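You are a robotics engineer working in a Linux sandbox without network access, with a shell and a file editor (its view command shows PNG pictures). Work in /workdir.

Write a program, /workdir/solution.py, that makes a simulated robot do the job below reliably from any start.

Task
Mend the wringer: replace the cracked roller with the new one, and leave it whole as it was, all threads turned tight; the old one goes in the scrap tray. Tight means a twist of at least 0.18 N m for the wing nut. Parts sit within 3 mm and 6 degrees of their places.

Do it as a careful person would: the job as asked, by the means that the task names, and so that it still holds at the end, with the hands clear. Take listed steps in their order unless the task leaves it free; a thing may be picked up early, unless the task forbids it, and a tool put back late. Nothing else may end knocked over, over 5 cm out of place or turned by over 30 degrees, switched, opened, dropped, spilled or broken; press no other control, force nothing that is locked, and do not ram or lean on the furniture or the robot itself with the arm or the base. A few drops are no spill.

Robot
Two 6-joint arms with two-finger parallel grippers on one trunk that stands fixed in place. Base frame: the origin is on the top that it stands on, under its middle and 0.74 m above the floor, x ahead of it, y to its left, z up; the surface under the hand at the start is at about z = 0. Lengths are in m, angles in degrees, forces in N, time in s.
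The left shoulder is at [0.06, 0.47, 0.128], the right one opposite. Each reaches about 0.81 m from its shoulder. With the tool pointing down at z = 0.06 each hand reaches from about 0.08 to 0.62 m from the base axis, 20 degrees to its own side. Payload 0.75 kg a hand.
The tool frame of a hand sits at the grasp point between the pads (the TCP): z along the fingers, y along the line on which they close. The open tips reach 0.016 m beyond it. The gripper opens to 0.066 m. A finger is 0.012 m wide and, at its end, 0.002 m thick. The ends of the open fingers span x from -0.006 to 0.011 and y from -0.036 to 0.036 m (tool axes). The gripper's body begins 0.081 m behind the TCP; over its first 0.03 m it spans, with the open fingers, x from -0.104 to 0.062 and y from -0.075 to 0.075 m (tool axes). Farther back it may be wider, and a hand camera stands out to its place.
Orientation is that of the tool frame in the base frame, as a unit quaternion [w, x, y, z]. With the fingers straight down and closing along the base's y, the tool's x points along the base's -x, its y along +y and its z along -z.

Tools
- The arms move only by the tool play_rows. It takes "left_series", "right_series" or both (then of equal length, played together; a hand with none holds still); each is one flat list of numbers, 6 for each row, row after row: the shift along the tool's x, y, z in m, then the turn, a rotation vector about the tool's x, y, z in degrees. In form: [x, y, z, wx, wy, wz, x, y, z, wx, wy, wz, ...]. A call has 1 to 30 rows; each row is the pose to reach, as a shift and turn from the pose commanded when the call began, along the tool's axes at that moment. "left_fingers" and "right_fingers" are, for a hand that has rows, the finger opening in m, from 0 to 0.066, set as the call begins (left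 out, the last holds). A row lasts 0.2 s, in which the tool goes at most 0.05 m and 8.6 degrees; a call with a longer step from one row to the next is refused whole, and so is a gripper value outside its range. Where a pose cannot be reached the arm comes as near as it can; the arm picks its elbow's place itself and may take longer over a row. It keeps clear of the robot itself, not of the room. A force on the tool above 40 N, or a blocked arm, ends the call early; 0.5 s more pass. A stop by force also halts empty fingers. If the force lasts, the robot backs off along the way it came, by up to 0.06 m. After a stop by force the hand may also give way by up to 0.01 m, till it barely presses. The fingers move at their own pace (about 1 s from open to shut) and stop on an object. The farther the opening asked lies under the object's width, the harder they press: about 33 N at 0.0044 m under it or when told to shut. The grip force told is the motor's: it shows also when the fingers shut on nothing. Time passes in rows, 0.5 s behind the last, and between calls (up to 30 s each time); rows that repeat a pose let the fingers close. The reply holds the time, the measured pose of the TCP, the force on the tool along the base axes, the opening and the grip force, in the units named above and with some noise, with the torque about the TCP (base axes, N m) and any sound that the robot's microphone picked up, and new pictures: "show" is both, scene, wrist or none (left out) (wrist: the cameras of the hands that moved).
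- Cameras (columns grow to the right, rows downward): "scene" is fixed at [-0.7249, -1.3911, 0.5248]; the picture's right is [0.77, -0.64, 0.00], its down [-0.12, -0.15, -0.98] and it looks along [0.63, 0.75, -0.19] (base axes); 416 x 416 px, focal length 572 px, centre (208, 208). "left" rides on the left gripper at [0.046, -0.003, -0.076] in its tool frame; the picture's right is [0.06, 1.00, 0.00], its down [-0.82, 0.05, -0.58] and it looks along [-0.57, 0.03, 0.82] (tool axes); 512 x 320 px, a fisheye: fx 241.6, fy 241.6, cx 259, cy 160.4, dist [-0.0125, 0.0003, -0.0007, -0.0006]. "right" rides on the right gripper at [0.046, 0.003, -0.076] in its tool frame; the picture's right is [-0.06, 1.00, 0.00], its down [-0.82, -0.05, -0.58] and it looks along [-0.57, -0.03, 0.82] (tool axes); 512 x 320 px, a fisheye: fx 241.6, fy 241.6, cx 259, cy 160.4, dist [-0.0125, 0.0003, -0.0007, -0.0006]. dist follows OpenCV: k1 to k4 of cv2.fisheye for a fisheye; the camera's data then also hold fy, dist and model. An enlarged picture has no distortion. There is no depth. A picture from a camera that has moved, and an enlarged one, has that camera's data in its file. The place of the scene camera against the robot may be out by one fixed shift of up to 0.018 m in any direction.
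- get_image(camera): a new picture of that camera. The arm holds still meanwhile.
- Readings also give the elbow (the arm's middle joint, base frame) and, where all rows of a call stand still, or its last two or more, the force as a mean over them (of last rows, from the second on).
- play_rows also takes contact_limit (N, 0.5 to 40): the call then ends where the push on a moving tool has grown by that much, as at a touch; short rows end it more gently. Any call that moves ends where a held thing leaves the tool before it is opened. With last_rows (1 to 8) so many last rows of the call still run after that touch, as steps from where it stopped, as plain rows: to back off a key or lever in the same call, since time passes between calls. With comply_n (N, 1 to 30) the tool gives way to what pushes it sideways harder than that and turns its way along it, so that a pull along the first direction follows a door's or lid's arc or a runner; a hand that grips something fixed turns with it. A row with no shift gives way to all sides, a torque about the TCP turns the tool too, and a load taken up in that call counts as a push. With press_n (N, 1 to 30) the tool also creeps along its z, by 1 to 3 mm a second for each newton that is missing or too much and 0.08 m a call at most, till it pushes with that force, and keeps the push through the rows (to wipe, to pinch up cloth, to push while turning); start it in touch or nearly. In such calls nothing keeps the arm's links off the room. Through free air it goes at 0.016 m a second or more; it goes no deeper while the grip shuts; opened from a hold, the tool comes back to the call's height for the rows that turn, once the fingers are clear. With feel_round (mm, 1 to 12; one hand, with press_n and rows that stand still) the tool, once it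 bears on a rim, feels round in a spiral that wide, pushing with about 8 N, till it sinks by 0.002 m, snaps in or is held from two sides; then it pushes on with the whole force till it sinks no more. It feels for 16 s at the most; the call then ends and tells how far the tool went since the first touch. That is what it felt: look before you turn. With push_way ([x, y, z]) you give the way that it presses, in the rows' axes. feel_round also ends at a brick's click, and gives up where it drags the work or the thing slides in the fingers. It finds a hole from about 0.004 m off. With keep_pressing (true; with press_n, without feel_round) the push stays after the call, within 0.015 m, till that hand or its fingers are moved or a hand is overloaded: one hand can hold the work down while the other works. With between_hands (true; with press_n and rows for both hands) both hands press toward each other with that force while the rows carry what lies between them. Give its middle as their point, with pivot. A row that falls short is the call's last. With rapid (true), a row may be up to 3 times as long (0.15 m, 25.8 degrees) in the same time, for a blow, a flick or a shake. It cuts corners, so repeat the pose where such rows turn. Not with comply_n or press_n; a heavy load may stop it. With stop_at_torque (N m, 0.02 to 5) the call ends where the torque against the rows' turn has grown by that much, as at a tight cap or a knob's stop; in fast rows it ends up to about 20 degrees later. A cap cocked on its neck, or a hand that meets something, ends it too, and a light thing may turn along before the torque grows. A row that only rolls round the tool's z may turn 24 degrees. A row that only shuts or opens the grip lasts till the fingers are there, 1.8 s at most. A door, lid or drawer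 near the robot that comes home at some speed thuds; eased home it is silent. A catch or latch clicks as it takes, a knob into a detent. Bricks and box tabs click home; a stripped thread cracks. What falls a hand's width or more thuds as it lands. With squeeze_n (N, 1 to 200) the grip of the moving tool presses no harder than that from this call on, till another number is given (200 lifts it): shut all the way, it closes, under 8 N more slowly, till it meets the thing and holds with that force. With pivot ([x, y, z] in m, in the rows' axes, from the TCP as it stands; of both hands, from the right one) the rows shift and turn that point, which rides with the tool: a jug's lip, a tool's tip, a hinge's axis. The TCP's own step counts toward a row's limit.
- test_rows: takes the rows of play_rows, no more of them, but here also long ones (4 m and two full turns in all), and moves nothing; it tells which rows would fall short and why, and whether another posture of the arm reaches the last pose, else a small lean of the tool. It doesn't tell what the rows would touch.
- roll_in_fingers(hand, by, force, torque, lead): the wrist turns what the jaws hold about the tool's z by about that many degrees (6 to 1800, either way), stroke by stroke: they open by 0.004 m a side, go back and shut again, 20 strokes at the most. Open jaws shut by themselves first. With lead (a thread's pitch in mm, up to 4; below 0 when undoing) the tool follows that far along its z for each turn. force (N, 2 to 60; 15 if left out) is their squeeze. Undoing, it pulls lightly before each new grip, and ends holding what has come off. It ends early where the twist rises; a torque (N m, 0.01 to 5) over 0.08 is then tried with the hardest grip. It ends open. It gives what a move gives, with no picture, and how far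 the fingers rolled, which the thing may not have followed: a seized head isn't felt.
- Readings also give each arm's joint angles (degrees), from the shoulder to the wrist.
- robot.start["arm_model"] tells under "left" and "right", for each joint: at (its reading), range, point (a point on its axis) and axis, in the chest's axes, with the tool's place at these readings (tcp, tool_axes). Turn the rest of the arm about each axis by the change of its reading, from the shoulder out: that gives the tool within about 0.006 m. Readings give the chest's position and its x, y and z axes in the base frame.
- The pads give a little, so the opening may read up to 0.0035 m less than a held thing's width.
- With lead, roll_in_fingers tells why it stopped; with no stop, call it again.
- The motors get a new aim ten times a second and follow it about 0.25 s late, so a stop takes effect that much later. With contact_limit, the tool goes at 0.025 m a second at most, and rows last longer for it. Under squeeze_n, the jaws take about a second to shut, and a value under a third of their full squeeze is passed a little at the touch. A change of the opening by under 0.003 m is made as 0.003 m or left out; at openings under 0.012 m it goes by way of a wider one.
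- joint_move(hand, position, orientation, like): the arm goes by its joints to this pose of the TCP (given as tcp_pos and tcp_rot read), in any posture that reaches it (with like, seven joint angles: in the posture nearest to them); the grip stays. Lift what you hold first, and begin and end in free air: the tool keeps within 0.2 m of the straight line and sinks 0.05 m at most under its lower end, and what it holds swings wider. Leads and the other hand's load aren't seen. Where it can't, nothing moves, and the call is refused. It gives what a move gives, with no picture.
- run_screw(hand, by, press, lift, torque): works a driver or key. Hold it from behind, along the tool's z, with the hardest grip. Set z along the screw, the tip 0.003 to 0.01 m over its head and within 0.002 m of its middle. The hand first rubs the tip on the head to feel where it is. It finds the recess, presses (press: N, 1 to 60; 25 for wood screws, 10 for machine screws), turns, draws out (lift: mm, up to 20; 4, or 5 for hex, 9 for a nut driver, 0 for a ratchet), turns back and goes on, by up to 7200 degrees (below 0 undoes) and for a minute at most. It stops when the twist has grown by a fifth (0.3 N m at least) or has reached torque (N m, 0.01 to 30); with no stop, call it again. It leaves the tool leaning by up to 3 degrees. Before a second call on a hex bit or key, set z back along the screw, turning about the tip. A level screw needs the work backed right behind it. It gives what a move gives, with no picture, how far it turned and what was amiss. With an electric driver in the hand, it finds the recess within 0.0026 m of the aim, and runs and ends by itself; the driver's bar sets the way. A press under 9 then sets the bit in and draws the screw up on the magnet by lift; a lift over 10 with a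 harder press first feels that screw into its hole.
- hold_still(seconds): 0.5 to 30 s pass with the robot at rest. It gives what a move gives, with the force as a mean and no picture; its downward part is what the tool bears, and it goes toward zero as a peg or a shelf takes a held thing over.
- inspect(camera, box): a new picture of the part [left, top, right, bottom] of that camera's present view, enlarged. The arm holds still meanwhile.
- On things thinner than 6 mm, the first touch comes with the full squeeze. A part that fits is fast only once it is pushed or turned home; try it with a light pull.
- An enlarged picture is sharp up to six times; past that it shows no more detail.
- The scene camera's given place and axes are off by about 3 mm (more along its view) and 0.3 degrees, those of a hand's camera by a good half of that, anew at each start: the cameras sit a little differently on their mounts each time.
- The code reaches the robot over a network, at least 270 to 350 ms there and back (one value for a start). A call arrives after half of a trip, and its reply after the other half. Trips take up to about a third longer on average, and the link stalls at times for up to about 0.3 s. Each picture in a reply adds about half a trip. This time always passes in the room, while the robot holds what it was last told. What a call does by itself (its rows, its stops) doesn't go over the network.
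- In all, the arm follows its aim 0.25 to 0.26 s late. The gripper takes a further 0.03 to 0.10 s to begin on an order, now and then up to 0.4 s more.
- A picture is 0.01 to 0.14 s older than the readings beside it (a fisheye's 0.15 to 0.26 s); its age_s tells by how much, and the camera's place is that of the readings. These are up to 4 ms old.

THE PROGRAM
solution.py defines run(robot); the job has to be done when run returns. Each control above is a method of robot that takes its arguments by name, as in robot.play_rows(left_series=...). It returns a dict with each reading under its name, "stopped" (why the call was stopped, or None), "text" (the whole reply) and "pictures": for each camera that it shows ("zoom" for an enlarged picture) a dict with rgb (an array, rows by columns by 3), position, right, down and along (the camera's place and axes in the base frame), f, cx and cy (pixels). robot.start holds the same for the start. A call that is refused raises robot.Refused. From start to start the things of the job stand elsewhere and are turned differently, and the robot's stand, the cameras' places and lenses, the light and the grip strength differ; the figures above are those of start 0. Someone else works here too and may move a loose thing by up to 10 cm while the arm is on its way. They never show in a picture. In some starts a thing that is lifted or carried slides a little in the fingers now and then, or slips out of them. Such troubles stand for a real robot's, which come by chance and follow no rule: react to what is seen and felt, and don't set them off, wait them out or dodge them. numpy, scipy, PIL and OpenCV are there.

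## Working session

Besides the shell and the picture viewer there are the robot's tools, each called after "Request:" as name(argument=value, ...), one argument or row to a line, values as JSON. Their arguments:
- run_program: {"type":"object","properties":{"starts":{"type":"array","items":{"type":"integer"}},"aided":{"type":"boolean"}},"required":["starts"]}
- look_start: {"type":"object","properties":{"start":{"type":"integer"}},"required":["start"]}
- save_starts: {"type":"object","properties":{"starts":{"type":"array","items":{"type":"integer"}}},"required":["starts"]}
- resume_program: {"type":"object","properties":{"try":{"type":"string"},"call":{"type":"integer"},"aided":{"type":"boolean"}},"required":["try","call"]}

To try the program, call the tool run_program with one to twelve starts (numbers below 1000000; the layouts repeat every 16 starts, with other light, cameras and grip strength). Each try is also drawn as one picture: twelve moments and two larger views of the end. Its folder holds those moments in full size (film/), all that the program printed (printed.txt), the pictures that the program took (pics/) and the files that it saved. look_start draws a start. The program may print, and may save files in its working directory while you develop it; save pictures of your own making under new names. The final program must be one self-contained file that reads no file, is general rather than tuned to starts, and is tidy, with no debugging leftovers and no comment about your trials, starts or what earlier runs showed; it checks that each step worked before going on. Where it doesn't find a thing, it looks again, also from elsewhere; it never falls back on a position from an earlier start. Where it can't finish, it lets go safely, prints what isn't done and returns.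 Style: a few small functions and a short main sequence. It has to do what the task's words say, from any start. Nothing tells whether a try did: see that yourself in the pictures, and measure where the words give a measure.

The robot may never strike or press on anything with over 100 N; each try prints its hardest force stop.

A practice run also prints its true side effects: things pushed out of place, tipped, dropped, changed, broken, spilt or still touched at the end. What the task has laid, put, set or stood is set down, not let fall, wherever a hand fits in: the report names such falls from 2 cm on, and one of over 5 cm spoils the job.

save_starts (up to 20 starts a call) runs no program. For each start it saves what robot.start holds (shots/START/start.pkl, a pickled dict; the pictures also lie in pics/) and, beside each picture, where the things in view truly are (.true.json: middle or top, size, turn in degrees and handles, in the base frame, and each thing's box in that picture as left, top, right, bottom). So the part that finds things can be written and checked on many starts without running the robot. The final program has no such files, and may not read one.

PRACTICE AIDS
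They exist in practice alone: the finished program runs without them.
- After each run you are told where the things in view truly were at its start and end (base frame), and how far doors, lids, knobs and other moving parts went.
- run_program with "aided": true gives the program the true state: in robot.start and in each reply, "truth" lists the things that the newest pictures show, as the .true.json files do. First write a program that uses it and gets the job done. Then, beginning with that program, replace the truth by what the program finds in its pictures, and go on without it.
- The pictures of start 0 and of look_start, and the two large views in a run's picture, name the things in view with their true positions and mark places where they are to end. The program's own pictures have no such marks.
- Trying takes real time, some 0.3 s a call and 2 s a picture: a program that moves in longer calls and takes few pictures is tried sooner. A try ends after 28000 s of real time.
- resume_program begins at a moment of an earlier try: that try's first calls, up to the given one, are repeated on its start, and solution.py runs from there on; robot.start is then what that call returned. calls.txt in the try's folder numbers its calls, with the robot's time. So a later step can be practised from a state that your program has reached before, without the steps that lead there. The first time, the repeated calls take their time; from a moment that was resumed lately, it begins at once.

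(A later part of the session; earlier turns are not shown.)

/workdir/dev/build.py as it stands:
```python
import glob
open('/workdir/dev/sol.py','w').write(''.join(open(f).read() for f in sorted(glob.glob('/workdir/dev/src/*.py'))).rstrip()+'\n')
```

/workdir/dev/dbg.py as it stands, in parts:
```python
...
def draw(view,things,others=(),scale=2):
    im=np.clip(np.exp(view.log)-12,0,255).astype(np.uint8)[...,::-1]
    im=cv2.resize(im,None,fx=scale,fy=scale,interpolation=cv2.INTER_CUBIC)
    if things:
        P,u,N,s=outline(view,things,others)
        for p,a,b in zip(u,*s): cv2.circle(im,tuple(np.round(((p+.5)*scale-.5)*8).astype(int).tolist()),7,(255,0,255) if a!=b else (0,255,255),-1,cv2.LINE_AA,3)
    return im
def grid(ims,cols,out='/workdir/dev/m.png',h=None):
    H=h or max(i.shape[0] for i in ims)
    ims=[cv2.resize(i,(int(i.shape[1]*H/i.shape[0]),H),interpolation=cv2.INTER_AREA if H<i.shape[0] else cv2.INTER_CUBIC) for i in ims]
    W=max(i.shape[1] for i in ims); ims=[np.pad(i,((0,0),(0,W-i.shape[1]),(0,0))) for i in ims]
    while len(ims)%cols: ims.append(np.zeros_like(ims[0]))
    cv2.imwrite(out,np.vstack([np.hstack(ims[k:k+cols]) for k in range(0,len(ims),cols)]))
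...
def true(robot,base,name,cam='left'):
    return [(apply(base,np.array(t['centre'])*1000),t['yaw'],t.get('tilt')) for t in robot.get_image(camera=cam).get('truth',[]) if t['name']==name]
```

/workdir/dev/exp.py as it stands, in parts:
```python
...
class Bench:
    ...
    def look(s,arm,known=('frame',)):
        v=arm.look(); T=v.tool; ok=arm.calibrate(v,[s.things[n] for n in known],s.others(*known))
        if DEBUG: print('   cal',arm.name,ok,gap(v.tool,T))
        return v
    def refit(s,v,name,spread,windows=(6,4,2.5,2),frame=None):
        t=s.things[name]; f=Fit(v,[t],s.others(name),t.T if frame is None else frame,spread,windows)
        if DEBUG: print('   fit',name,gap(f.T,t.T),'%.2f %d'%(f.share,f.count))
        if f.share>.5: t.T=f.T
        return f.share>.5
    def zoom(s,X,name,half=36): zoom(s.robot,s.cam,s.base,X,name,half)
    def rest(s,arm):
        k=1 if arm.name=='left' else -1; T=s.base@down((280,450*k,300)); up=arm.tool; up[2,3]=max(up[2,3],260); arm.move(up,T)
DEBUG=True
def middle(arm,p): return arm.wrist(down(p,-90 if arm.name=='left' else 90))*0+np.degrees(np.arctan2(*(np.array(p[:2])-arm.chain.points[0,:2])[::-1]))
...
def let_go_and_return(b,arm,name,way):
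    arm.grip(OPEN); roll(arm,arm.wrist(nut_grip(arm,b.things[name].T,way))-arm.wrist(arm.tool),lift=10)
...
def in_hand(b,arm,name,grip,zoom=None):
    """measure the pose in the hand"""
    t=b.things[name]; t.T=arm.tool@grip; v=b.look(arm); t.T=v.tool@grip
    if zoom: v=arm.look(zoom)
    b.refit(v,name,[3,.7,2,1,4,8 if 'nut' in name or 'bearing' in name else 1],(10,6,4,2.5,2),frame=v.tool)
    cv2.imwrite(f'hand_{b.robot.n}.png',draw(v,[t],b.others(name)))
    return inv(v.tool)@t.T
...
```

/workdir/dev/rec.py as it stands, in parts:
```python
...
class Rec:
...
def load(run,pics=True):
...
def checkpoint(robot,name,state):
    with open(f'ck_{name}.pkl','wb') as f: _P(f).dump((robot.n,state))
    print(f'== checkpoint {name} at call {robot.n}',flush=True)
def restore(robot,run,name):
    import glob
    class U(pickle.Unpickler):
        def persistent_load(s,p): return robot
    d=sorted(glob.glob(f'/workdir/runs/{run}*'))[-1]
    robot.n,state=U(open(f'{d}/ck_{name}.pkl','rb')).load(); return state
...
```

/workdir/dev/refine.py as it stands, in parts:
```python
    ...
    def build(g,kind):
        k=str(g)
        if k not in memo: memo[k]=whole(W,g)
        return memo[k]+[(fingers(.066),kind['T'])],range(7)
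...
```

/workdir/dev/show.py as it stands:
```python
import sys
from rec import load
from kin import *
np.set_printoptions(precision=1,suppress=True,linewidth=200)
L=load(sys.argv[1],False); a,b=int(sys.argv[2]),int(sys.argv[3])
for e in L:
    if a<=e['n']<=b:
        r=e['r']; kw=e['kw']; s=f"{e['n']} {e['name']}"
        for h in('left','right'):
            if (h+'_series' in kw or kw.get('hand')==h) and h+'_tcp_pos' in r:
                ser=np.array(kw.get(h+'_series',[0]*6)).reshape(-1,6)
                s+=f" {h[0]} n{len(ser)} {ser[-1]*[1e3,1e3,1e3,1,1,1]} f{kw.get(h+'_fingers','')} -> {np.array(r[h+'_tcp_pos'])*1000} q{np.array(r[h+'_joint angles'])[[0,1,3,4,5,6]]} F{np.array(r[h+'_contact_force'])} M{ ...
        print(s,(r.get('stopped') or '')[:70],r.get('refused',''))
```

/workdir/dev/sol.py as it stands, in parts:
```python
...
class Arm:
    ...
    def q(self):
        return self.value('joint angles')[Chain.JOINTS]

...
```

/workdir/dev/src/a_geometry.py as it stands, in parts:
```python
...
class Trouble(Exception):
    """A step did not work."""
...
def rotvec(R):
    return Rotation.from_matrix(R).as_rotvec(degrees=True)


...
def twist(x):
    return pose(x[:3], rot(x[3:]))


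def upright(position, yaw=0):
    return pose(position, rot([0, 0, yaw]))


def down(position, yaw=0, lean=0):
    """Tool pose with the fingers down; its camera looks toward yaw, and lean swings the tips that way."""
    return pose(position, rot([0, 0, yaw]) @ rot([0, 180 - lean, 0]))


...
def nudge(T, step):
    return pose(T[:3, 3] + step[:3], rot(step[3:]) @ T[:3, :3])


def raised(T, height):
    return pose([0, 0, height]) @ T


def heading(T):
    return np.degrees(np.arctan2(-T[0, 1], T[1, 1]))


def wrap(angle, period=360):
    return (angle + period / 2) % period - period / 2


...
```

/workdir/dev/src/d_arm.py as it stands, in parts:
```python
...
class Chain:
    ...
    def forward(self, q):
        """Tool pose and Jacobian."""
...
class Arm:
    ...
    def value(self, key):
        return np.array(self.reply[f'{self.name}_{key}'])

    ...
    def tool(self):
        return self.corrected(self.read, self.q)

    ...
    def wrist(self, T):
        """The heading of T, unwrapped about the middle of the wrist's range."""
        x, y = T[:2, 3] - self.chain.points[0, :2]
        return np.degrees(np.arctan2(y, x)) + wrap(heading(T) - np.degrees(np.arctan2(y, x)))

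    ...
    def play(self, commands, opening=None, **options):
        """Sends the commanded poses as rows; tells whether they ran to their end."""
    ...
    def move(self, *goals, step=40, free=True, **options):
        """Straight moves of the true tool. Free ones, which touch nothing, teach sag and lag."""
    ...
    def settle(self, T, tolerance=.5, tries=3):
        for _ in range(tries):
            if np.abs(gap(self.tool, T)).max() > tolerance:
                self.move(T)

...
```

Request:
run_program(
  starts=[8],
  aided=true,
)

```text
start 8: the program ran to its end; ended at 466 s after 269 calls; force stops 1, the hardest at 49 N; side effects: wr nut0 is still touched; picture: runs/011_start8/film.png
truly, at the start (base frame, m): new roller middle [0.224, 0.183, 0.031], turned -129.0 degrees; pressure bar middle [0.31, -0.06, 0.165], turned -90.0 degrees; sprung bearing middle [0.31, 0.071, 0.13], turned -90.0 degrees; sprung bearing middle [0.31, -0.192, 0.13], turned -90.0 degrees; wing nut middle [0.31, 0.1, 0.184], turned -90.0 degrees; wing nut middle [0.31, -0.22, 0.184], turned -90.0 degrees; cracked roller middle [0.31, -0.06, 0.102], turned -90.0 degrees; scrap top [0.36, -0.39, 0.004], turned -90.0 degrees; wringer handwheel middle [0.31, -0.09, 0.057], turned to 0.0 degrees (shut 0.0, open 360.0); roller cradle middle [0.263, 0.212, 0.021], turned -5.0 degrees; scrap tray middle [0.36, -0.39, 0.015], turned -90.0 degrees; wringer leaflet middle [0.576, -0.046, 0.133], turned -96.0 degrees
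truly, at the end (base frame, m): new roller middle [0.224, 0.183, 0.031], turned -129.0 degrees; pressure bar middle [0.31, -0.06, 0.165], turned -90.0 degrees; sprung bearing middle [0.31, 0.071, 0.13], turned -90.0 degrees; sprung bearing middle [0.31, -0.192, 0.13], turned -90.0 degrees; wing nut middle [0.309, 0.1, 0.217], turned -93.0 degrees; wing nut middle [0.157, -0.272, 0.011], turned -75.0 degrees; cracked roller middle [0.31, -0.06, 0.102], turned -90.0 degrees; scrap top [0.36, -0.39, 0.004], turned -90.0 degrees; roller cradle middle [0.263, 0.212, 0.021], turned -5.0 degrees; wringer handwheel middle [0.31, -0.09, 0.057], turned to 0.0 degrees (shut 0.0, open 360.0); scrap tray middle [0.36, -0.39, 0.015], turned -90.0 degrees; wringer leaflet middle [0.576, -0.046, 0.133], turned -96.0 degrees
truly, parts that move: wringer handwheel turns from 0 (shut) to 360 (open) degrees: 0 at the start, 0 to 0 on the way, 0 at the end
[ 0.23 -0.16 -0.03  0.   -0.08 -0.89] 0.73 95
left nut z 173.0 yaw -1 [-0.75  1.85  0.19] w 16.8
   cal left True [-0.27 -0.01 -0.28 -0.01  0.06  0.05]
   fit left nut [ 0.1  -0.01 -0.07  0.01 -0.06 -0.43] 0.85 115
left nut z 173.5 yaw 179 [-0.52  1.99  1.42] w 16.8
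   cal left True [-0.1   0.   -0.23 -0.01 -0.05  0.03]
   fit left nut [-0.32  0.01 -0.12  0.01 -0.04 -0.31] 0.78 109
left nut z 174.0 yaw -2 [0.23 0.01 0.56] w 16.8
   cal left True [-0.08 -0.15 -0.06  0.03  0.01  0.02]
   fit left nut [ 0.08 -0.05 -0.08 -0.02  0.02 -1.81] 0.74 111
left nut z 174.6 yaw 177 [ 0.01  1.6  -0.73] w 16.8
   cal left True [ 0.02 -0.   -0.12  0.02 -0.01  0.01]
   fit left nut [-0.08 -0.19 -0.07 -0.03 -0.07  1.91] 0.84 91
left nut z 175.1 yaw -2 [-0.93  0.41 -0.78] w 16.8
   cal left True [-0.    0.01 -0.13  0.02 -0.    0.  ]
   fit left nut [ 0.09 -0.12 -0.11 -0.01  0.01 -2.01] 0.76 115
left nut z 175.6 yaw 176 [-0.06 -0.31  0.64] w 16.8
   cal left True [ 0.06 -0.   -0.03 -0.01 -0.03  0.01]
   fit left nut [-0.2   0.18 -0.19 -0.02 -0.06  0.73] 0.76 91
left nut z 176.1 yaw -3 [0.1  0.79 0.03] w 16.8
   cal left True [ 0.   -0.02 -0.11  0.   -0.    0.01]
   fit left nut [ 0.01 -0.26 -0.1  -0.01 -0.07  0.14] 0.81 91
left nut z 176.6 yaw 177 [-0.12  0.76 -0.44] w 16.8
   cal left True [-0.01 -0.07 -0.09 -0.02 -0.   -0.  ]
   fit left nut [ 0.12  0.1  -0.16  0.01 -0.08 -0.5 ] 0.81 91
left nut z 177.1 yaw -3 [-0.84  0.61 -0.35] w 16.8
   cal left True [-0.05  0.05 -0.09  0.02  0.01 -0.01]
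   fit left nut [-0.01 -0.27 -0.11 -0.01 -0.05  0.12] 0.76 91
left nut z 177.6 yaw 177 [-0.06 -0.73 -0.25] w 16.8
   rise 0.1 [ -2.2   5.7 -10.9] -0.1
   cal left True [-0.03  0.08 -0.08  0.02  0.    0.  ]
   fit left nut [ 0.01  0.06 -0.13  0.   -0.03 -0.1 ] 0.77 92
left nut z 178.1 yaw -3 [ 0.82 -0.88  1.44] w 16.8
   rise 0.1 [ -2.3   6.4 -11.4] -0.11
   cal left True [-0.02 -0.14 -0.1  -0.04  0.   -0.02]
   fit left nut [ 0.1   0.13 -0.07 -0.02  0.01 -1.28] 0.72 89
left nut z 178.6 yaw 176 [ 0.53  0.93 -0.78] w 16.8
   rise 0.1 [ -1.2   3.9 -13.1] -0.07
   cal left True [ 0.01  0.01 -0.07  0.01  0.01  0.05]
   fit left nut [ 0.03 -0.19 -0.03 -0.02 -0.04  1.04] 0.75 91
left nut z 179.2 yaw -3 [-0.01  0.17 -0.54] w 16.8
   rise 2.1 [-0.3  3.2 -3.2] -0.07
   cal left True [ 0.01 -0.07 -0.06 -0.02 -0.    0.01]
   fit left nut [ 0.14  0.18 -0.12 -0.    0.1  -1.17] 0.77 115
left nut z 179.7 yaw 175 [-0.61 -0.65 -0.24] w 16.8
   rise 4.7 [-1.9  3.2 -2. ] -0.08
== checkpoint off at call 269
```

```bash
cd /workdir; grep -v "^   cal" $(ls -d runs/* | tail -1)/printed.txt | head -50
```

```text
   fit right nut [ 0.29 -0.17  0.1  -0.02 -0.01 -0.1 ] 0.79 90
right nut z 173.1 yaw -0 [-0.33 -0.03  0.23] w 16.8
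   fit right nut [ 0.    0.28 -0.05 -0.04 -0.05 -1.41] 0.72 96
right nut z 173.7 yaw 178 [ 0.11  0.17 -1.48] w 16.8
   fit right nut [-0.2  -0.13  0.08 -0.03 -0.01 -0.56] 0.80 94
right nut z 174.4 yaw -2 [ 0.54  0.08 -1.65] w 16.8
   fit right nut [ 0.17  0.24 -0.06 -0.01 -0.05 -0.45] 0.73 97
right nut z 174.9 yaw 177 [-0.45 -0.38  0.08] w 16.8
   fit right nut [-0.1  -0.28  0.05  0.02 -0.01 -0.87] 0.65 94
right nut z 175.6 yaw -3 [-0.52 -0.64  0.5 ] w 16.8
   fit right nut [-0.1   0.13  0.17 -0.04 -0.07 -0.48] 0.77 93
right nut z 176.4 yaw 176 [-0.61  0.02  0.74] w 16.8
   fit right nut [ 0.   -0.11  0.07  0.01 -0.01 -1.26] 0.69 119
right nut z 177.1 yaw -5 [ 0.01  0.8  -0.87] w 16.8
   fit right nut [ 0.27  0.13  0.03 -0.02 -0.01 -0.2 ] 0.71 120
right nut z 177.8 yaw 175 [ 0.33  0.19 -0.49] w 16.8
   rise 0.1 [ 0.8  3.  -9.8] -0.05
   fit right nut [-0.08 -0.22  0.19  0.    0.   -0.55] 0.67 120
right nut z 178.6 yaw -6 [ 0.06  0.44 -0.16] w 16.8
   rise 0.1 [  0.8   1.2 -13.4] -0.1
   fit right nut [-0.01  0.02  0.1  -0.01 -0.03 -1.36] 0.69 97
right nut z 179.3 yaw 173 [-0.06  0.06  0.06] w 16.8
   rise -0.0 [  2.8   5.  -10.4] -0.09
   fit right nut [-0.07 -0.03 -0.    0.01  0.03 -0.74] 0.64 120
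right nut z 179.9 yaw -8 [ 0.89  0.44 -0.03] w 16.8
   rise 0.1 [  1.4   2.7 -13. ] -0.1
   fit right nut [ 0.15  0.06  0.1  -0.04  0.01 -0.82] 0.76 98
right nut z 180.6 yaw 171 [ 0.13  0.34 -0.24] w 16.8
   rise 0.1 [  1.5   0.6 -12.5] -0.1
   fit right nut [-0.11  0.13 -0.05 -0.01 -0.   -0.5 ] 0.69 120
right nut z 181.2 yaw -9 [-0.28 -0.19 -0.08] w 16.8
   rise 3.2 [ 0.2  0.2 -2.4] -0.03
   fit right nut [ 0.03 -0.17  0.04  0.01 -0.   -0.56] 0.14 97
right nut z 181.8 yaw 171 [-0.03 -0.52  0.59] w 16.8
   rise 2.5 [-1.6 -2.6 -3.2] -0.08
   fit right nut [ 0.25  0.04 -0.33 -0.01  0.02  1.93] 0.72 121
right nut z 182.1 yaw -7 [-0.24 -0.22 -0.28] w 16.8
   rise 0.9 [-3.  -4.1 -0.6] -1.1
   fit right nut [ 0.15  0.45 -0.4  -0.03  0.03  7.87] 0.43 101
right nut z 182.8 yaw 173 [ 0.26 -1.02 -0.42] w 15.7
   rise 3.0 [-2.6 -1.6 -3.1] -0.09
   fit right nut [ 0.1   0.58 -0.49 -0.04  0.04 10.25] 0.40 107
right nut z 183.4 yaw -7 [-0.31  0.41  0.03] w 15.7
   rise 4.3 [-2.2 -2.6 -4. ] -0.08
   fit right nut [-0.01 -0.56  0.   -0.45  0.19 -0.79] 0.04 282
[-1.89 -2.25 17.6 ] [(array([  0., 160., 184.]), -90.0, 0), (array([  -3., -164.,  214.]), -75.0, 1)] [  -0.06 -160.96  206.19]
park [ 2.21  1.42 -0.93  0.17 -0.3  -0.02] [-2.5 -7.1 18.3]
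   fit right nut [-3.04  0.29 -0.02 -0.    0.01 10.71] 0.18 90
[(array([  0., 160., 184.]), -90.0, 0), (array([-153., -212.,   11.]), -75.0, 0)] [-150. -210.   -0.]
   fit left nut [ 0.23 -0.16 -0.03  0.   -0.08 -0.89] 0.73 95
```

```bash
cd /workdir/dev; python3 show.py 011 0 300 | grep -n -B4 -A3 "stopped" | cut -c1-260; ls ../runs/011_start8/*.png
```

```text
120-119 play_rows r n9 [  0.1  -0.1 -10.    0.    0.  179.6] f -> [ 309.1 -223.7  205.8] q[ 45.1  -1.   95.5  -0.7  86.4 146.6] F[-1.2 -1.4 -2.1] M[0.06, 0.01, 0.07] w0.0595 t207.4  
121-120 get_image  
122-121 play_rows r n4 [ 0.4  0.1 10.   0.   0.  -1.5] f -> [ 310.6 -221.8  199.2] q[ 45.1  -0.9  96.6  -0.6  84.4 146. ] F[-0.8  0.4  0.1] M[0.01, -0.07, -0.08] w0.0595 t209.7  
123-122 play_rows r n1 [ 0.  0.  0. -0. -0.  0.] f0.0 -> [ 311.  -221.4  199.2] q[ 45.1  -0.9  96.6  -0.6  84.2 146. ] F[1.4 2.4 0.2] M[-0.05, 0.06, -0.01] w0.0168 t211.3  
124:123 play_rows r n8 [  0.   0.   0.  -0.   0. 180.] f -> [ 312.2 -217.9  199.7] q[44.6 -0.9 96.6  0.7 83.4 92.1] F[-4.  -1.2 -0.5] M[0.07, -0.22, -1.1] w0.0276 t213.1 stopped in row 6 (right hand): the arm was blocked; the commanded pose 
125-124 play_rows r n2 [ 0.1  0.1 -7.   0.  -0.  -0. ] f -> [ 312.  -221.   200.6] q[44.5 -0.8 96.2  0.4 84.6 91.9] F[-3.  -4.1 -0.6] M[0.06, -0.02, -0.05] w0.0164 t214.4  
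126-125 play_rows r n1 [-0.1 -0.1  7.   0.   0.  -0. ] f -> [ 311.9 -221.1  199.7] q[44.5 -0.8 96.4  0.3 84.4 91.9] F[-0.9 -2.8  5.7] M[-0.12, 0.21, -0.06] w0.0164 t215.4  
127-126 play_rows r n1 [ 0.  0. -0.  0. -0. -0.] f0.06 -> [ 313.7 -217.9  199.6] q[44.5 -0.8 96.4  0.6 83.4 91.7] F[-0.4  0.5  0.2] M[0.08, -0.07, -0.08] w0.0598 t217.0  
--
147-146 get_image  
148-147 play_rows r n16 [ 72.9 136.3 201.3  -0.2  -0.6  -0.4] f -> [ 161.5 -273.6   26. ] q[ 63.2 -10.2 144.1  -0.7  46.3 -16.4] F[ 0.6 -0.1  1.3] M[-0.02, 0.06, 0.02] w0.0157 t250.6  
149-148 get_image  
150-149 play_rows r n7 [-1.3  2.7 14.  -0.7  0.3  0.2] f -> [ 161.1 -270.4   16.2] q[ 63.2  -7.8 144.1  -0.2  44.1 -16.6] F[-2.5 -7.1 18.3] M[-0.11, 0.01, 0.08] w0.0157 t253.3  
151:150 play_rows r n1 [ 0.  0. -0. -0. -0.  0.] f0.06 -> [ 141.5 -267.3   17.7] q[ 65.9  -8.3 144.4   3.3  45.5 -16.1] F[-7.1 -1.8  8.7] M[0.04, -0.18, -0.06] w0.0584 t254.8 stopped in row 1 (right hand): the force on the tool passed its limit  
152-151 play_rows r n5 [  1.6 -15.7 -40.5   2.4  -0.3  -0.3] f -> [ 160.2 -274.2   56.6] q[ 63.2 -15.  141.1  -0.4  54.5 -17. ] F[-1.8 -0.7 -0.6] M[0.06, -0.05, -0.03] w0.0462 t256.6  
153-152 get_image  
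154-153 get_image  
../runs/011_start8/film.png
../runs/011_start8/hand_145.png
```

```bash
cd /workdir/dev; cat > t8.py <<'E'
from dbg import *
L={e['n']:e for e in load('011')}
ims=[cv2.imread('../runs/011_start8/hand_145.png')]
for n in(111,120,128,152):
    if L[n]['name']=='get_image':
        p=list(L[n]['r']['pictures'].values())[0]; ims.append(cv2.resize(p['rgb'][20:220,156:356,::-1],None,fx=3,fy=3,interpolation=cv2.INTER_CUBIC))
    else: print(n,L[n]['name'])
grid(ims,5,h=400)
E
python3 t8.py; python3 show.py 011 100 119 | cut -c1-200
```

```text
111 play_rows
100 play_rows r n2 [ 0.1 -0.1 -7.   0.   0.   0. ] f -> [ 311.1 -220.4  198.5] q[ 45.1  -0.9  96.7  -0.4  84.  -32.7] F[  1.5   0.6 -12.5] M[0.24, -0.24, -0.07] w0.0168 t176.2  
101 play_rows r n1 [-0.1  0.1  7.   0.  -0.  -0. ] f -> [ 311.1 -220.4  198.5] q[ 45.1  -0.8  96.6  -0.4  84.1 -32.7] F[2.  2.8 0. ] M[0.0, 0.01, -0.08] w0.0168 t177.2  
102 play_rows r n1 [ 0.  0. -0.  0.  0. -0.] f0.06 -> [ 310.9 -220.9  198.4] q[ 45.   -0.8  96.7  -0.4  84.2 -32.7] F[1.4 1.5 0.7] M[0.03, -0.03, -0.07] w0.0602 t178.9  
103 play_rows r n9 [  0.1  -0.1 -10.   -0.   -0.  179.7] f -> [ 309.9 -223.1  204.3] q[ 45.   -0.8  95.6  -0.7  86.  146.1] F[-1.1 -1.3 -1.9] M[0.05, 0.02, 0.04] w0.0602 t181.5  
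104 get_image  
105 play_rows r n4 [ 0.3 -0.7  9.3  0.  -0.   0.9] f -> [ 310.2 -221.8  198.5] q[ 45.   -1.   96.9  -0.5  84.3 147.7] F[-0.1  0.9 -0.6] M[0.05, -0.04, -0.01] w0.0602 t183.7  
106 play_rows r n1 [ 0.  0.  0.  0. -0. -0.] f0.0 -> [ 310.8 -222.1  198.5] q[ 45.   -1.   96.9  -0.6  84.2 147.7] F[ 1.5  2.5 -0.1] M[-0.03, 0.08, 0.02] w0.0168 t185.4  
107 play_rows r n8 [   0.   -0.    0.   -0.   -0. -180.] f -> [ 311.1 -220.   198.8] q[ 45.2  -1.   96.8  -0.5  83.7 -31.5] F[ 3.2  4.  -0.6] M[0.14, -0.06, -0.03] w0.0168 t187.8  
108 play_rows r n2 [ 0.1 -0.1 -7.   0.  -0.   0. ] f -> [ 308.2 -222.5  202. ] q[ 45.2  -1.   96.2  -0.4  85.5 -32. ] F[ 0.2  0.2 -2.4] M[0.05, -0.03, -0.07] w0.0168 t189.0  
109 play_rows r n1 [-0.1  0.1  7.  -0.   0.   0. ] f -> [ 309.9 -220.7  202. ] q[ 45.2  -1.   96.2  -0.5  84.8 -32.1] F[1.4 2.2 5.4] M[-0.04, 0.07, -0.05] w0.0168 t190.1  
110 play_rows r n1 [ 0.  0.  0. -0. -0.  0.] f0.06 -> [ 310.1 -221.1  200.4] q[ 45.2  -1.   96.6  -0.5  84.4 -32.1] F[1.9 3.  1.3] M[-0.03, 0.07, -0.06] w0.0595 t191.7  
111 play_rows r n9 [  0.1  -0.1 -10.   -0.    0.  179.8] f -> [ 308.8 -223.   205.8] q[ 45.1  -1.   95.5  -0.6  86.3 146.6] F[-0.6 -0.7 -2.8] M[-0.01, 0.06, 0.09] w0.0595 t194.3  
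112 get_image  
113 play_rows r n4 [ 0.2  0.1  9.3 -0.1  0.   0.2] f -> [ 310.5 -222.1  199.8] q[ 45.1  -1.   96.6  -0.7  84.6 147.7] F[-0.1 -0.6 -0.8] M[0.04, 0.02, 0.04] w0.0595 t196.6  
114 play_rows r n1 [ 0. -0.  0.  0.  0. -0.] f0.0 -> [ 310.9 -222.   199.8] q[ 45.1  -1.   96.6  -0.8  84.5 147.7] F[ 0.8 -0.4  0.8] M[0.05, -0.01, 0.04] w0.0168 t198.4  
115 play_rows r n8 [   0.   -0.    0.   -0.   -0. -180.] f -> [ 310.7 -222.2  199.9] q[ 45.1  -1.   96.5  -0.8  84.6 -31.4] F[ 0.4  0.  -0.7] M[0.0, -0.04, -0.08] w0.0168 t200.8  
116 play_rows r n2 [ 0.1 -0.1 -7.   0.  -0.   0. ] f -> [ 308.8 -223.8  202.4] q[ 45.1  -1.   96.1  -0.7  85.8 -31.7] F[-1.6 -2.6 -3.2] M[0.03, -0.03, -0.09] w0.0168 t202.1  
117 play_rows r n1 [-0.1  0.1  7.   0.   0.   0. ] f -> [ 310.9 -221.6  201.6] q[ 45.1  -1.   96.3  -0.7  84.8 -31.7] F[2.8 2.2 1.8] M[-0.03, 0.0, -0.05] w0.0168 t203.1  
118 play_rows r n1 [-0.  0.  0.  0. -0. -0.] f0.06 -> [ 311.4 -221.6  201.1] q[ 45.1  -1.   96.4  -0.8  84.6 -32. ] F[1.5 2.1 2.3] M[-0.01, 0.07, 0.01] w0.0595 t204.7  
119 play_rows r n9 [  0.1  -0.1 -10.    0.    0.  179.6] f -> [ 309.1 -223.7  205.8] q[ 45.1  -1.   95.5  -0.7  86.4 146.6] F[-1.2 -1.4 -2.1] M[0.06, 0.01, 0.07] w0.0595 t207.4  
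```

View /workdir/dev/m.png

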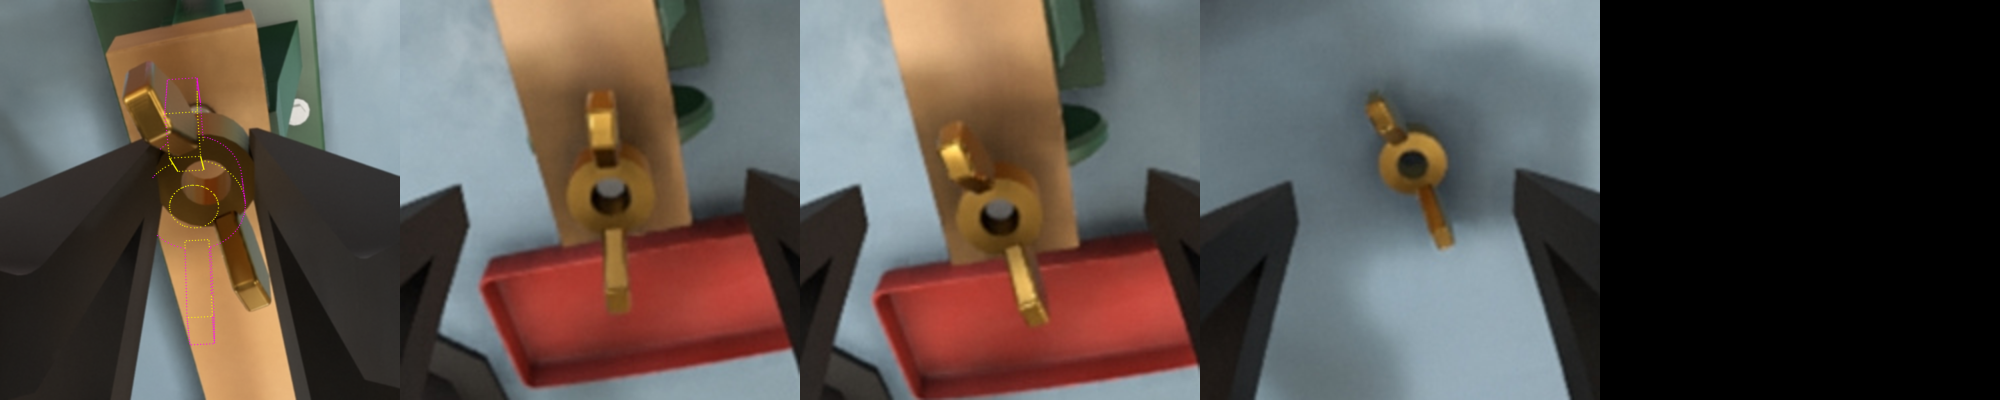

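```bash
cd /workdir/dev; cat >> exp.py <<'E'
def nut_grip(arm,T,way):
    m=middle(arm,T[:3,3]); yaw=m-way*75+wrap(heading(T)+90-(m-way*75),180)
    return upright(T[:3,3]+(0,0,19.3),yaw)@down((1,0,0))
def take_nut(b,arm,name,way):
    nut=b.things[name]; p=nut.T[:3,3].copy(); p[:2]=0,160*np.sign(p[1])
    v=b.look(arm); b.refit(v,name,[1.5,1.5,.3,.3,.3,20],(10,6,4,2.5,2))
    T=nut_grip(arm,nut.T,way); nut.T=upright(p,heading(nut.T)); arm.move(T,step=8); arm.settle(T,.8,2); e=gap(arm.tool,T); arm.grip(0)
    print(name,'z %.1f yaw %.0f'%(nut.T[2,3],heading(nut.T)),e[:3],'w',arm.opening)
    if not 14<arm.opening<20: raise Trouble('width')
    return min(180,165-way*(arm.wrist(T)-middle(arm,T[:3,3])))
def touch(arm,T,start=3,end=-6,step=1.5):
    for h in np.arange(start,end-.1,-step):
        arm.move(raised(T,h),step=3,free=False); e=gap(arm.tool,raised(T,h)); F=arm.value('contact_force')
        if DEBUG: print('   touch',h,e[:3],F)
        if e[2]+F[2]/2>3.5: break
    return gap(arm.tool,T)[2]
def relax(arm): arm.play([nudge(arm.read,-arm.chain.forward(arm.q)[1]@arm.sag)])
def twist_in(arm,by,torque):
    C=arm.command; n=int(by/15)+1
    return arm.play([C@twist([0,0,0,0,0,by*k/n]) for k in range(1,n+1)],stop_at_torque=torque)
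E
cat > ../solution.py <<'E'
import sys; sys.path.insert(0,'/workdir/dev')
from exp import *
def run(robot):
    robot=Rec(robot); b,grip=restore(robot,'011','off'); a=b.arms['left']; a.reply=robot.start; name='left nut'; nut=b.things[name]
    grip[1,3]=0
    goal=upright((0,160,181),90); G=lambda: min((goal@twist([0,0,0,0,0,k])@inv(grip) for k in(0,180)),key=lambda T:abs(wrap(heading(T))))
    a.move(raised(G(),15))
    for k in range(2):
        grip=in_hand(b,a,name,grip,[176,60,336,220]); print(grip[:3,3],rotvec(grip[:3,:3]@rot([0,180,0])),true(robot,b.base,'wing nut'),nut.T[:3,3])
        a.move(raised(G(),8),step=5)
    a.settle(raised(G(),6),.4); print(gap(a.tool,raised(G(),6))); b.zoom((0,160,185),'z_a',20)
    checkpoint(robot,'above',(b,grip))
    print('rest',touch(a,G(),4.5),true(robot,b.base,'wing nut')); b.zoom((0,160,185),'z_b',20)
    nut.T=upright((0,160,181),heading(a.tool@grip)); by=180
    for k in range(16):
        h0=a.wrist(a.tool); z0=a.tool[2,3]; ok=twist_in(a,by,.25); by=h0-a.wrist(a.tool); nut.T=nut.T@twist([0,0,-by/360*PITCH,0,0,-by])
        print(k,ok,'by %.1f dz %.1f'%(by,a.tool[2,3]-z0),a.value('wrist_torque'),a.opening,a.reply['stopped'])
        if not ok: print(a.reply['text'][-700:]); checkpoint(robot,'tight',(b,)); break
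        if k<2:
            C=a.command; z=a.tool[2,3]; relax(a); a.play([raised(a.command,9)]*2); rise=a.tool[2,3]-z; print('rise',rise,a.value('contact_force'),true(robot,b.base,'wing nut'))
            if rise>1.5: return
        relax(a); let_go_and_return(b,a,name,-1); by=take_nut(b,a,name,-1); checkpoint(robot,f'k{k}',(b,by))
    print(true(robot,b.base,'wing nut'))
E
```

```text
(no output)
```

Request:
resume_program(
  try="011_start8",
  call=269,
  aided=true,
)

```text
start 8: the program ran to its end; ended at 676 s after 126 calls; force stops 1, the hardest at 49 N; side effects: wr nut0 is still touched; picture: runs/012_start8/film.png
truly, at the start (base frame, m): new roller middle [0.224, 0.183, 0.031], turned -129.0 degrees; pressure bar middle [0.31, -0.06, 0.165], turned -90.0 degrees; sprung bearing middle [0.31, 0.071, 0.13], turned -90.0 degrees; sprung bearing middle [0.31, -0.192, 0.13], turned -90.0 degrees; wing nut middle [0.31, 0.1, 0.184], turned -90.0 degrees; wing nut middle [0.31, -0.22, 0.184], turned -90.0 degrees; cracked roller middle [0.31, -0.06, 0.102], turned -90.0 degrees; scrap top [0.36, -0.39, 0.004], turned -90.0 degrees; wringer handwheel middle [0.31, -0.09, 0.057], turned to 0.0 degrees (shut 0.0, open 360.0); roller cradle middle [0.263, 0.212, 0.021], turned -5.0 degrees; scrap tray middle [0.36, -0.39, 0.015], turned -90.0 degrees; wringer leaflet middle [0.576, -0.046, 0.133], turned -96.0 degrees
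truly, at the end (base frame, m): new roller middle [0.224, 0.183, 0.031], turned -129.0 degrees; pressure bar middle [0.31, -0.06, 0.165], turned -90.0 degrees; sprung bearing middle [0.31, 0.071, 0.13], turned -90.0 degrees; sprung bearing middle [0.31, -0.192, 0.13], turned -90.0 degrees; wing nut middle [0.31, 0.1, 0.184], turned 163.0 degrees; wing nut middle [0.157, -0.272, 0.011], turned -75.0 degrees; cracked roller middle [0.31, -0.06, 0.102], turned -90.0 degrees; scrap top [0.36, -0.39, 0.004], turned -90.0 degrees; roller cradle middle [0.263, 0.212, 0.021], turned -5.0 degrees; wringer handwheel middle [0.31, -0.09, 0.057], turned to 0.0 degrees (shut 0.0, open 360.0); scrap tray middle [0.36, -0.39, 0.015], turned -90.0 degrees; wringer leaflet middle [0.576, -0.046, 0.133], turned -96.0 degrees
truly, parts that move: wringer handwheel turns from 0 (shut) to 360 (open) degrees: 0 at the start, 0 to 0 on the way, 0 at the end
point k5 at call 347
6 True by 179.4 dz -0.7 [0.09 0.03 0.13] 16.8 None
   cal left True [-0.07 -0.03  0.01  0.01  0.01 -0.03]
   fit left nut [-0.33 -0.23 -0.02 -0.   -0.    0.57] 0.80 88
left nut z 176.6 yaw 93 [-0.56 -0.1   0.29] w 16.8
== checkpoint k6 at call 354
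7 True by 179.2 dz -0.3 [0.11 0.14 0.08] 16.8 None
   cal left True [ 0.03  0.08 -0.02  0.01 -0.02  0.02]
   fit left nut [-0.56 -0.37 -0.02 -0.01 -0.01 -0.57] 0.70 87
left nut z 176.0 yaw -87 [-0.47  0.09  0.33] w 16.8
== checkpoint k7 at call 361
8 True by 179.4 dz -0.5 [0.05 0.13 0.09] 16.8 None
   cal left True [-0.07 -0.   -0.05  0.   -0.    0.  ]
   fit left nut [-0.41 -0.18 -0.02  0.01 -0.01 -0.32] 0.77 90
left nut z 175.4 yaw 93 [-0.54 -0.02 -0.64] w 16.8
== checkpoint k8 at call 369
9 True by 179.2 dz -0.5 [-0.04  0.06  0.09] 16.8 None
   cal left True [-0.06 -0.05  0.03  0.    0.02 -0.02]
   fit left nut [-0.42 -0.16 -0.02 -0.01 -0.02  0.23] 0.79 90
left nut z 174.8 yaw -86 [ 0.35 -0.2  -0.69] w 16.8
== checkpoint k9 at call 378
10 True by 179.5 dz -0.7 [-0.05 -0.13  0.08] 16.8 None
   cal left True [ 0.16  0.04  0.01  0.03 -0.02 -0.01]
   fit left nut [-0.4  -0.24 -0.03  0.01  0.   -0.57] 0.81 91
left nut z 174.1 yaw 94 [-0.41  0.5   0.07] w 16.8
== checkpoint k10 at call 386
11 True by 179.3 dz -0.7 [ 0.18 -0.02  0.08] 16.8 None
   cal left True [-0.05 -0.15 -0.01 -0.01  0.02 -0.  ]
   fit left nut [-0.42 -0.08  0.   -0.   -0.02 -0.01] 0.79 89
left nut z 173.5 yaw -85 [-0.72 -0.61 -0.58] w 16.8
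== checkpoint k11 at call 393
12 False by 46.3 dz -0.0 [ 0.02  0.08 -0.12] 15.7 stopped in row 4 (left hand): the torque grew by the amount asked; the commanded pose is now the measured one
56.9, 18.5, 0.0, 72.2, -4.1, 90.8, 14.3]
left_elbow: [0.1428, 0.3432, 0.3941]
right_tcp_pos: [0.2851, -0.4455, 0.3025]
right_tcp_rot: [0.001, 0.021, 1.0, 0.009]
right_contact_force: [-0.7, 0.7, 1.2]
right_wrist_torque: [-0.01, -0.06, -0.01]
right_grip_width: 0.0462
right_grasp_force: 0.1
right_joint angles: [5.3, -23.4, 0.0, 98.9, 1.1, 104.4, 7.9]
right_elbow: [-0.0041, -0.4761, 0.427]
left joints allow a turn about the tool's z of: [190.0, -160.0]
chest position: [-0.0, -0.0, 0.1279]
chest axes: [[1.0, 0.0, 0.0], [0.0, 1.0, 0.0], [0.0, 0.0, 1.0]]
stops so far: 2, the hardest at 49 N
stopped in row 4 (left hand): the torque grew by the amount asked; the commanded pose is now the measured one
== checkpoint tight at call 394
[(array([  0., 160., 184.]), 163.0, 0), (array([-153., -212.,   11.]), -75.0, 0)]
```

```bash
cd /workdir; head -32 $(ls -d runs/* | tail -1)/printed.txt | cut -c1-220
```

```text
   cal left True [-0.21  0.12 -0.04  0.   -0.   -0.05]
   fit left nut [-0.86  0.41 -0.23  0.85 -0.35  2.24] 0.60 253
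[ 1.14  0.42 17.61] [ 0.03  0.06 87.6 ] [(array([ -2., 160., 207.]), -179.0, 1), (array([-153., -212.,   11.]), -75.0, 0)] [ -2.02 160.53 195.53]
   cal left True [ 0.03 -0.07  0.1   0.   -0.01 -0.02]
   fit left nut [0.08 0.   0.11 0.04 0.12 0.02] 0.61 254
[ 1.16  0.43 17.6 ] [ 0.09  0.19 87.57] [(array([ -1., 159., 199.]), 179.0, 0), (array([-153., -212.,   11.]), -75.0, 0)] [ -0.82 159.06 187.48]
[ 0.36  0.8   0.43  0.18  0.09 -0.  ]
== checkpoint above at call 282
   touch 4.5 [ 1.19 -1.29  1.93] [ 1.3 -1.5  0.9]
   touch 3.0 [ 0.68 -0.03 -0.91] [ 1.3  0.6 -1.1]
   touch 1.5 [ 0.39 -0.15 -0.98] [ 0.4  0.2 -0.7]
   touch 0.0 [ 0.17 -0.16 -0.51] [ 2.9 -2.9  3. ]
   touch -1.5 [ 0.17 -0.16  1.  ] [ 0.6 -0.4  1. ]
   touch -3.0 [ 0.19 -0.07  2.43] [ 0.8 -0.3  2.3]
rest -0.5652707946684927 [(array([  0., 160., 192.]), 180.0, 0), (array([-153., -212.,   11.]), -75.0, 0)]
0 True by 179.5 dz -0.6 [-0.03  0.04  0.08] 16.8 None
rise 0.05017832677569345 [ -2.    2.5 -15.6] [(array([  0., 160., 191.]), 0.0, 0), (array([-153., -212.,   11.]), -75.0, 0)]
   cal left True [-0.04 -0.03 -0.03  0.01 -0.04 -0.05]
   fit left nut [-0.54 -0.33 -0.04  0.03 -0.   -1.02] 0.76 112
left nut z 180.4 yaw 90 [-0.22  0.69  0.11] w 16.8
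== checkpoint k0 at call 302
1 True by 179.2 dz -0.5 [-0.06  0.    0.09] 16.8 None
rise 0.10981085850949057 [-1.7  3.8 -8.7] [(array([  0., 160., 190.]), -179.0, 0), (array([-153., -212.,   11.]), -75.0, 0)]
   cal left True [-0.04 -0.08 -0.03  0.01 -0.01 -0.01]
   fit left nut [-0.43 -0.34 -0.03  0.03 -0.   -0.19] 0.78 106
left nut z 179.8 yaw -90 [ 0.67 -0.05  0.14] w 16.8
== checkpoint k1 at call 313
2 True by 179.7 dz -0.7 [0.03 0.04 0.08] 16.8 None
   cal left True [-0.14  0.13 -0.06  0.02 -0.02  0.01]
   fit left nut [-0.46 -0.33 -0.04  0.   -0.01 -0.27] 0.82 88
left nut z 179.1 yaw 90 [ 0.5  -1.12  0.2 ] w 16.8
== checkpoint k2 at call 322
```

```bash
cd /workdir
cat > solution.py <<'E'
import sys; sys.path.insert(0,'/workdir/dev')
from exp import *
def run(robot):
    robot=Rec(robot); b,by=restore(robot,'012','k11'); a=b.arms['left']; a.reply=robot.start
    C=a.command; q0=a.q[5]
    for k in range(1,40):
        a.play([C@twist([0,0,0,0,0,2.5*k])]); tq=a.value('wrist_torque')[2]
        print(2.5*k,'%.1f'%(a.q[5]-q0),tq,a.opening,true(robot,b.base,'wing nut')[0][1] if k%2==0 or tq>.2 else '',a.reply['stopped'],[l for l in a.reply['text'].split('\n') if 'sound' in l or 'hear' in l])
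        if tq>.62 or a.reply['stopped']: break
    print(list(a.reply.keys()))
E
```

```text
(no output)
```

Request:
resume_program(
  try="012_start8",
  call=393,
  aided=true,
)

```text
start 8: the program ran to its end; ended at 707 s after 41 calls; force stops 0; side effects: wr nut0 is still touched; picture: runs/013_start8/film.png
truly, at the start (base frame, m): new roller middle [0.224, 0.183, 0.031], turned -129.0 degrees; pressure bar middle [0.31, -0.06, 0.165], turned -90.0 degrees; sprung bearing middle [0.31, 0.071, 0.13], turned -90.0 degrees; sprung bearing middle [0.31, -0.192, 0.13], turned -90.0 degrees; wing nut middle [0.31, 0.1, 0.184], turned -90.0 degrees; wing nut middle [0.31, -0.22, 0.184], turned -90.0 degrees; cracked roller middle [0.31, -0.06, 0.102], turned -90.0 degrees; scrap top [0.36, -0.39, 0.004], turned -90.0 degrees; wringer handwheel middle [0.31, -0.09, 0.057], turned to 0.0 degrees (shut 0.0, open 360.0); roller cradle middle [0.263, 0.212, 0.021], turned -5.0 degrees; scrap tray middle [0.36, -0.39, 0.015], turned -90.0 degrees; wringer leaflet middle [0.576, -0.046, 0.133], turned -96.0 degrees
truly, at the end (base frame, m): new roller middle [0.224, 0.183, 0.031], turned -129.0 degrees; pressure bar middle [0.31, -0.06, 0.165], turned -90.0 degrees; sprung bearing middle [0.31, 0.071, 0.13], turned -90.0 degrees; sprung bearing middle [0.31, -0.192, 0.13], turned -90.0 degrees; wing nut middle [0.31, 0.1, 0.184], turned 157.0 degrees; wing nut middle [0.157, -0.272, 0.011], turned -75.0 degrees; cracked roller middle [0.31, -0.06, 0.102], turned -90.0 degrees; scrap top [0.36, -0.39, 0.004], turned -90.0 degrees; roller cradle middle [0.263, 0.212, 0.021], turned -5.0 degrees; wringer handwheel middle [0.31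, -0.09, 0.057], turned to 0.0 degrees (shut 0.0, open 360.0); scrap tray middle [0.36, -0.39, 0.015], turned -90.0 degrees; wringer leaflet middle [0.576, -0.046, 0.133], turned -96.0 degrees
truly, parts that move: wringer handwheel turns from 0 (shut) to 360 (open) degrees: 0 at the start, 0 to 0 on the way, 0 at the end
2.5 -1.9 0.1 16.8  None []
5.0 -4.4 0.12 16.8 -179.0 None []
7.5 -6.6 0.12 16.8  None []
10.0 -9.2 0.17 16.8 176.0 None []
12.5 -11.8 0.14 16.8  None []
15.0 -14.2 0.26 16.8 174.0 None []
17.5 -16.8 0.17 16.8  None []
20.0 -19.0 0.18 16.8 174.0 None []
22.5 -21.6 0.16 16.400000000000002  None []
25.0 -24.7 0.1 16.400000000000002 174.0 None []
27.5 -27.0 0.01 15.7  None []
30.0 -29.3 0.09 15.7 174.0 None []
32.5 -31.5 0.2 15.7  None []
35.0 -34.1 0.21 15.7 173.0 None []
37.5 -36.5 0.3 15.7 172.0 None []
40.0 -38.9 0.29 15.7 170.0 None []
42.5 -41.3 0.31 15.7 169.0 None []
45.0 -43.6 0.38 15.7 167.0 None []
47.5 -46.1 0.36 15.7 166.0 None []
50.0 -48.6 0.43 16.1 164.0 None []
52.5 -51.1 0.48 16.1 162.0 None []
55.0 -53.4 0.55 16.1 161.0 None []
57.5 -55.9 0.61 16.1 159.0 None []
60.0 -58.3 0.68 16.1 157.0 None []
['stopped', 'text', 'clock', 'left_tcp_pos', 'left_tcp_rot', 'left_contact_force', 'left_wrist_torque', 'left_grip_width', 'left_grasp_force', 'left_joint angles', 'left_elbow', 'right_tcp_pos', 'right_tcp_rot', 'right_contact_force', 'right_wrist_torque', 'right_grip_width', 'right_grasp_force', 'right_joint angles', 'right_elbow', "left joints allow a turn about the tool's z of", 'chest position', 'chest axes', 'stops so far', 'truth', 'pictures']
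```

```bash
cd /workdir
cat >> dev/exp.py <<'E'
def travel(arm,T,step=40,**kw):
    A=arm.tool; B=T.copy(); A[2,3]=max(A[2,3],250); B[2,3]=max(B[2,3],250); return arm.move(A,B,T,step=step,**kw)
def grasp(b,arm,name,grip,spread,above=45):
    t=b.things[name]; travel(arm,raised(t.T@grip,above),opening=66); v=b.look(arm); b.refit(v,name,spread,(10,6,4,2.5,2)); cv2.imwrite(f'look_{b.robot.n}.png',draw(v,list(b.things.values())))
    T=t.T@grip; arm.move(raised(T,6),step=15); arm.move(T,step=4); arm.settle(T,.8,2); e=gap(arm.tool,T); arm.grip(0)
    print('grasp',name,e,'w',arm.opening,arm.value('contact_force'),gap(arm.tool,T)[:3]); g=inv(arm.tool)@t.T; g[1,3]=0; return g
def put(b,arm,name,g,goal,end=-6):
    T=goal@inv(g); travel(arm,raised(T,15),step=25); g=in_hand(b,arm,name,g); T=goal@inv(g); arm.move(raised(T,5),step=5)
    print('put',name,touch(arm,T,end=end)); relax(arm); b.things[name].T=arm.tool@g; arm.grip(66); arm.move(raised(arm.tool,50),step=15)
    v=b.look(arm); b.refit(v,name,[3,3,1,.3,.3,10]); cv2.imwrite(f'look_{b.robot.n}.png',draw(v,list(b.things.values())))
E
cat > solution.py <<'E'
import sys; sys.path.insert(0,'/workdir/dev')
from exp import *
def run(robot):
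    robot=Rec(robot); b,g=restore(robot,'011','off'); L,R=b.arms.values(); L.reply=R.reply=robot.start; g[1,3]=0; th=b.things
    th['right nut'].T=upright((-153,-212,0),15)
    put(b,L,'left nut',g,upright((-20,420,0),heading(L.tool@g)))
    travel(L,down((0,300,250),0)); b.zoom((0,300,330),'z_hand0',70); L.move(down((0,300,250),-90)); b.zoom((0,300,330),'z_hand90',70); L.move(down((0,300,250),-180)); b.zoom((0,300,330),'z_hand180',70)
    b.rest(L); checkpoint(robot,'bar',(b,))
    g=grasp(b,R,'bar',upright((0,0,11),90)@down((2.5,0,0)),[1.5,1.5,.3,.1,.1,.5])
    for k in range(4):
        R.move(raised(R.tool,10),step=4,free=False); print(R.value('contact_force'),R.value('wrist_torque'),R.reply['stopped']); b.zoom((0,160,185),f'z_bar{k}',30)
    g=in_hand(b,R,'bar',g); print(g[:3,3],rotvec(g[:3,:3]@rot([0,180,0])@rot([0,0,-90])),true(robot,b.base,'pressure bar','right'))
    checkpoint(robot,'barup',(b,g))
    put(b,R,'bar',g,upright((-115,-80,8)));  print(th['bar'].T[:3,3],true(robot,b.base,'pressure bar','right'))
    b.rest(R); b.zoom((0,131,140),'z_bear',20)
    for yaw in(0,-90,-180):
        travel(L,down((0,131,190),yaw)); b.look(L); L.look([176,20,336,180])
    checkpoint(robot,'bear',(b,))
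    g=grasp(b,L,'left bearing',upright((0,0,47),-90)@down((2.5,0,0)),[1,1,.3,.3,.3,2])
    for k in range(4):
        L.move(raised(L.tool,10),step=4,free=False); print(L.value('contact_force'),L.reply['stopped'])
    b.zoom((0,131,160),'z_bearup',24); L.look([176,60,336,220]); print(true(robot,b.base,'sprung bearing'))
    L.move(raised(L.tool,30))
    for yaw in(-135,-180,-45):
        T=L.tool; L.move(down(T[:3,3],yaw)); b.zoom((0,131,195),f'z_bear{yaw}',20)
    checkpoint(robot,'bearup',(b,g))
E
```

```text
(no output)
```

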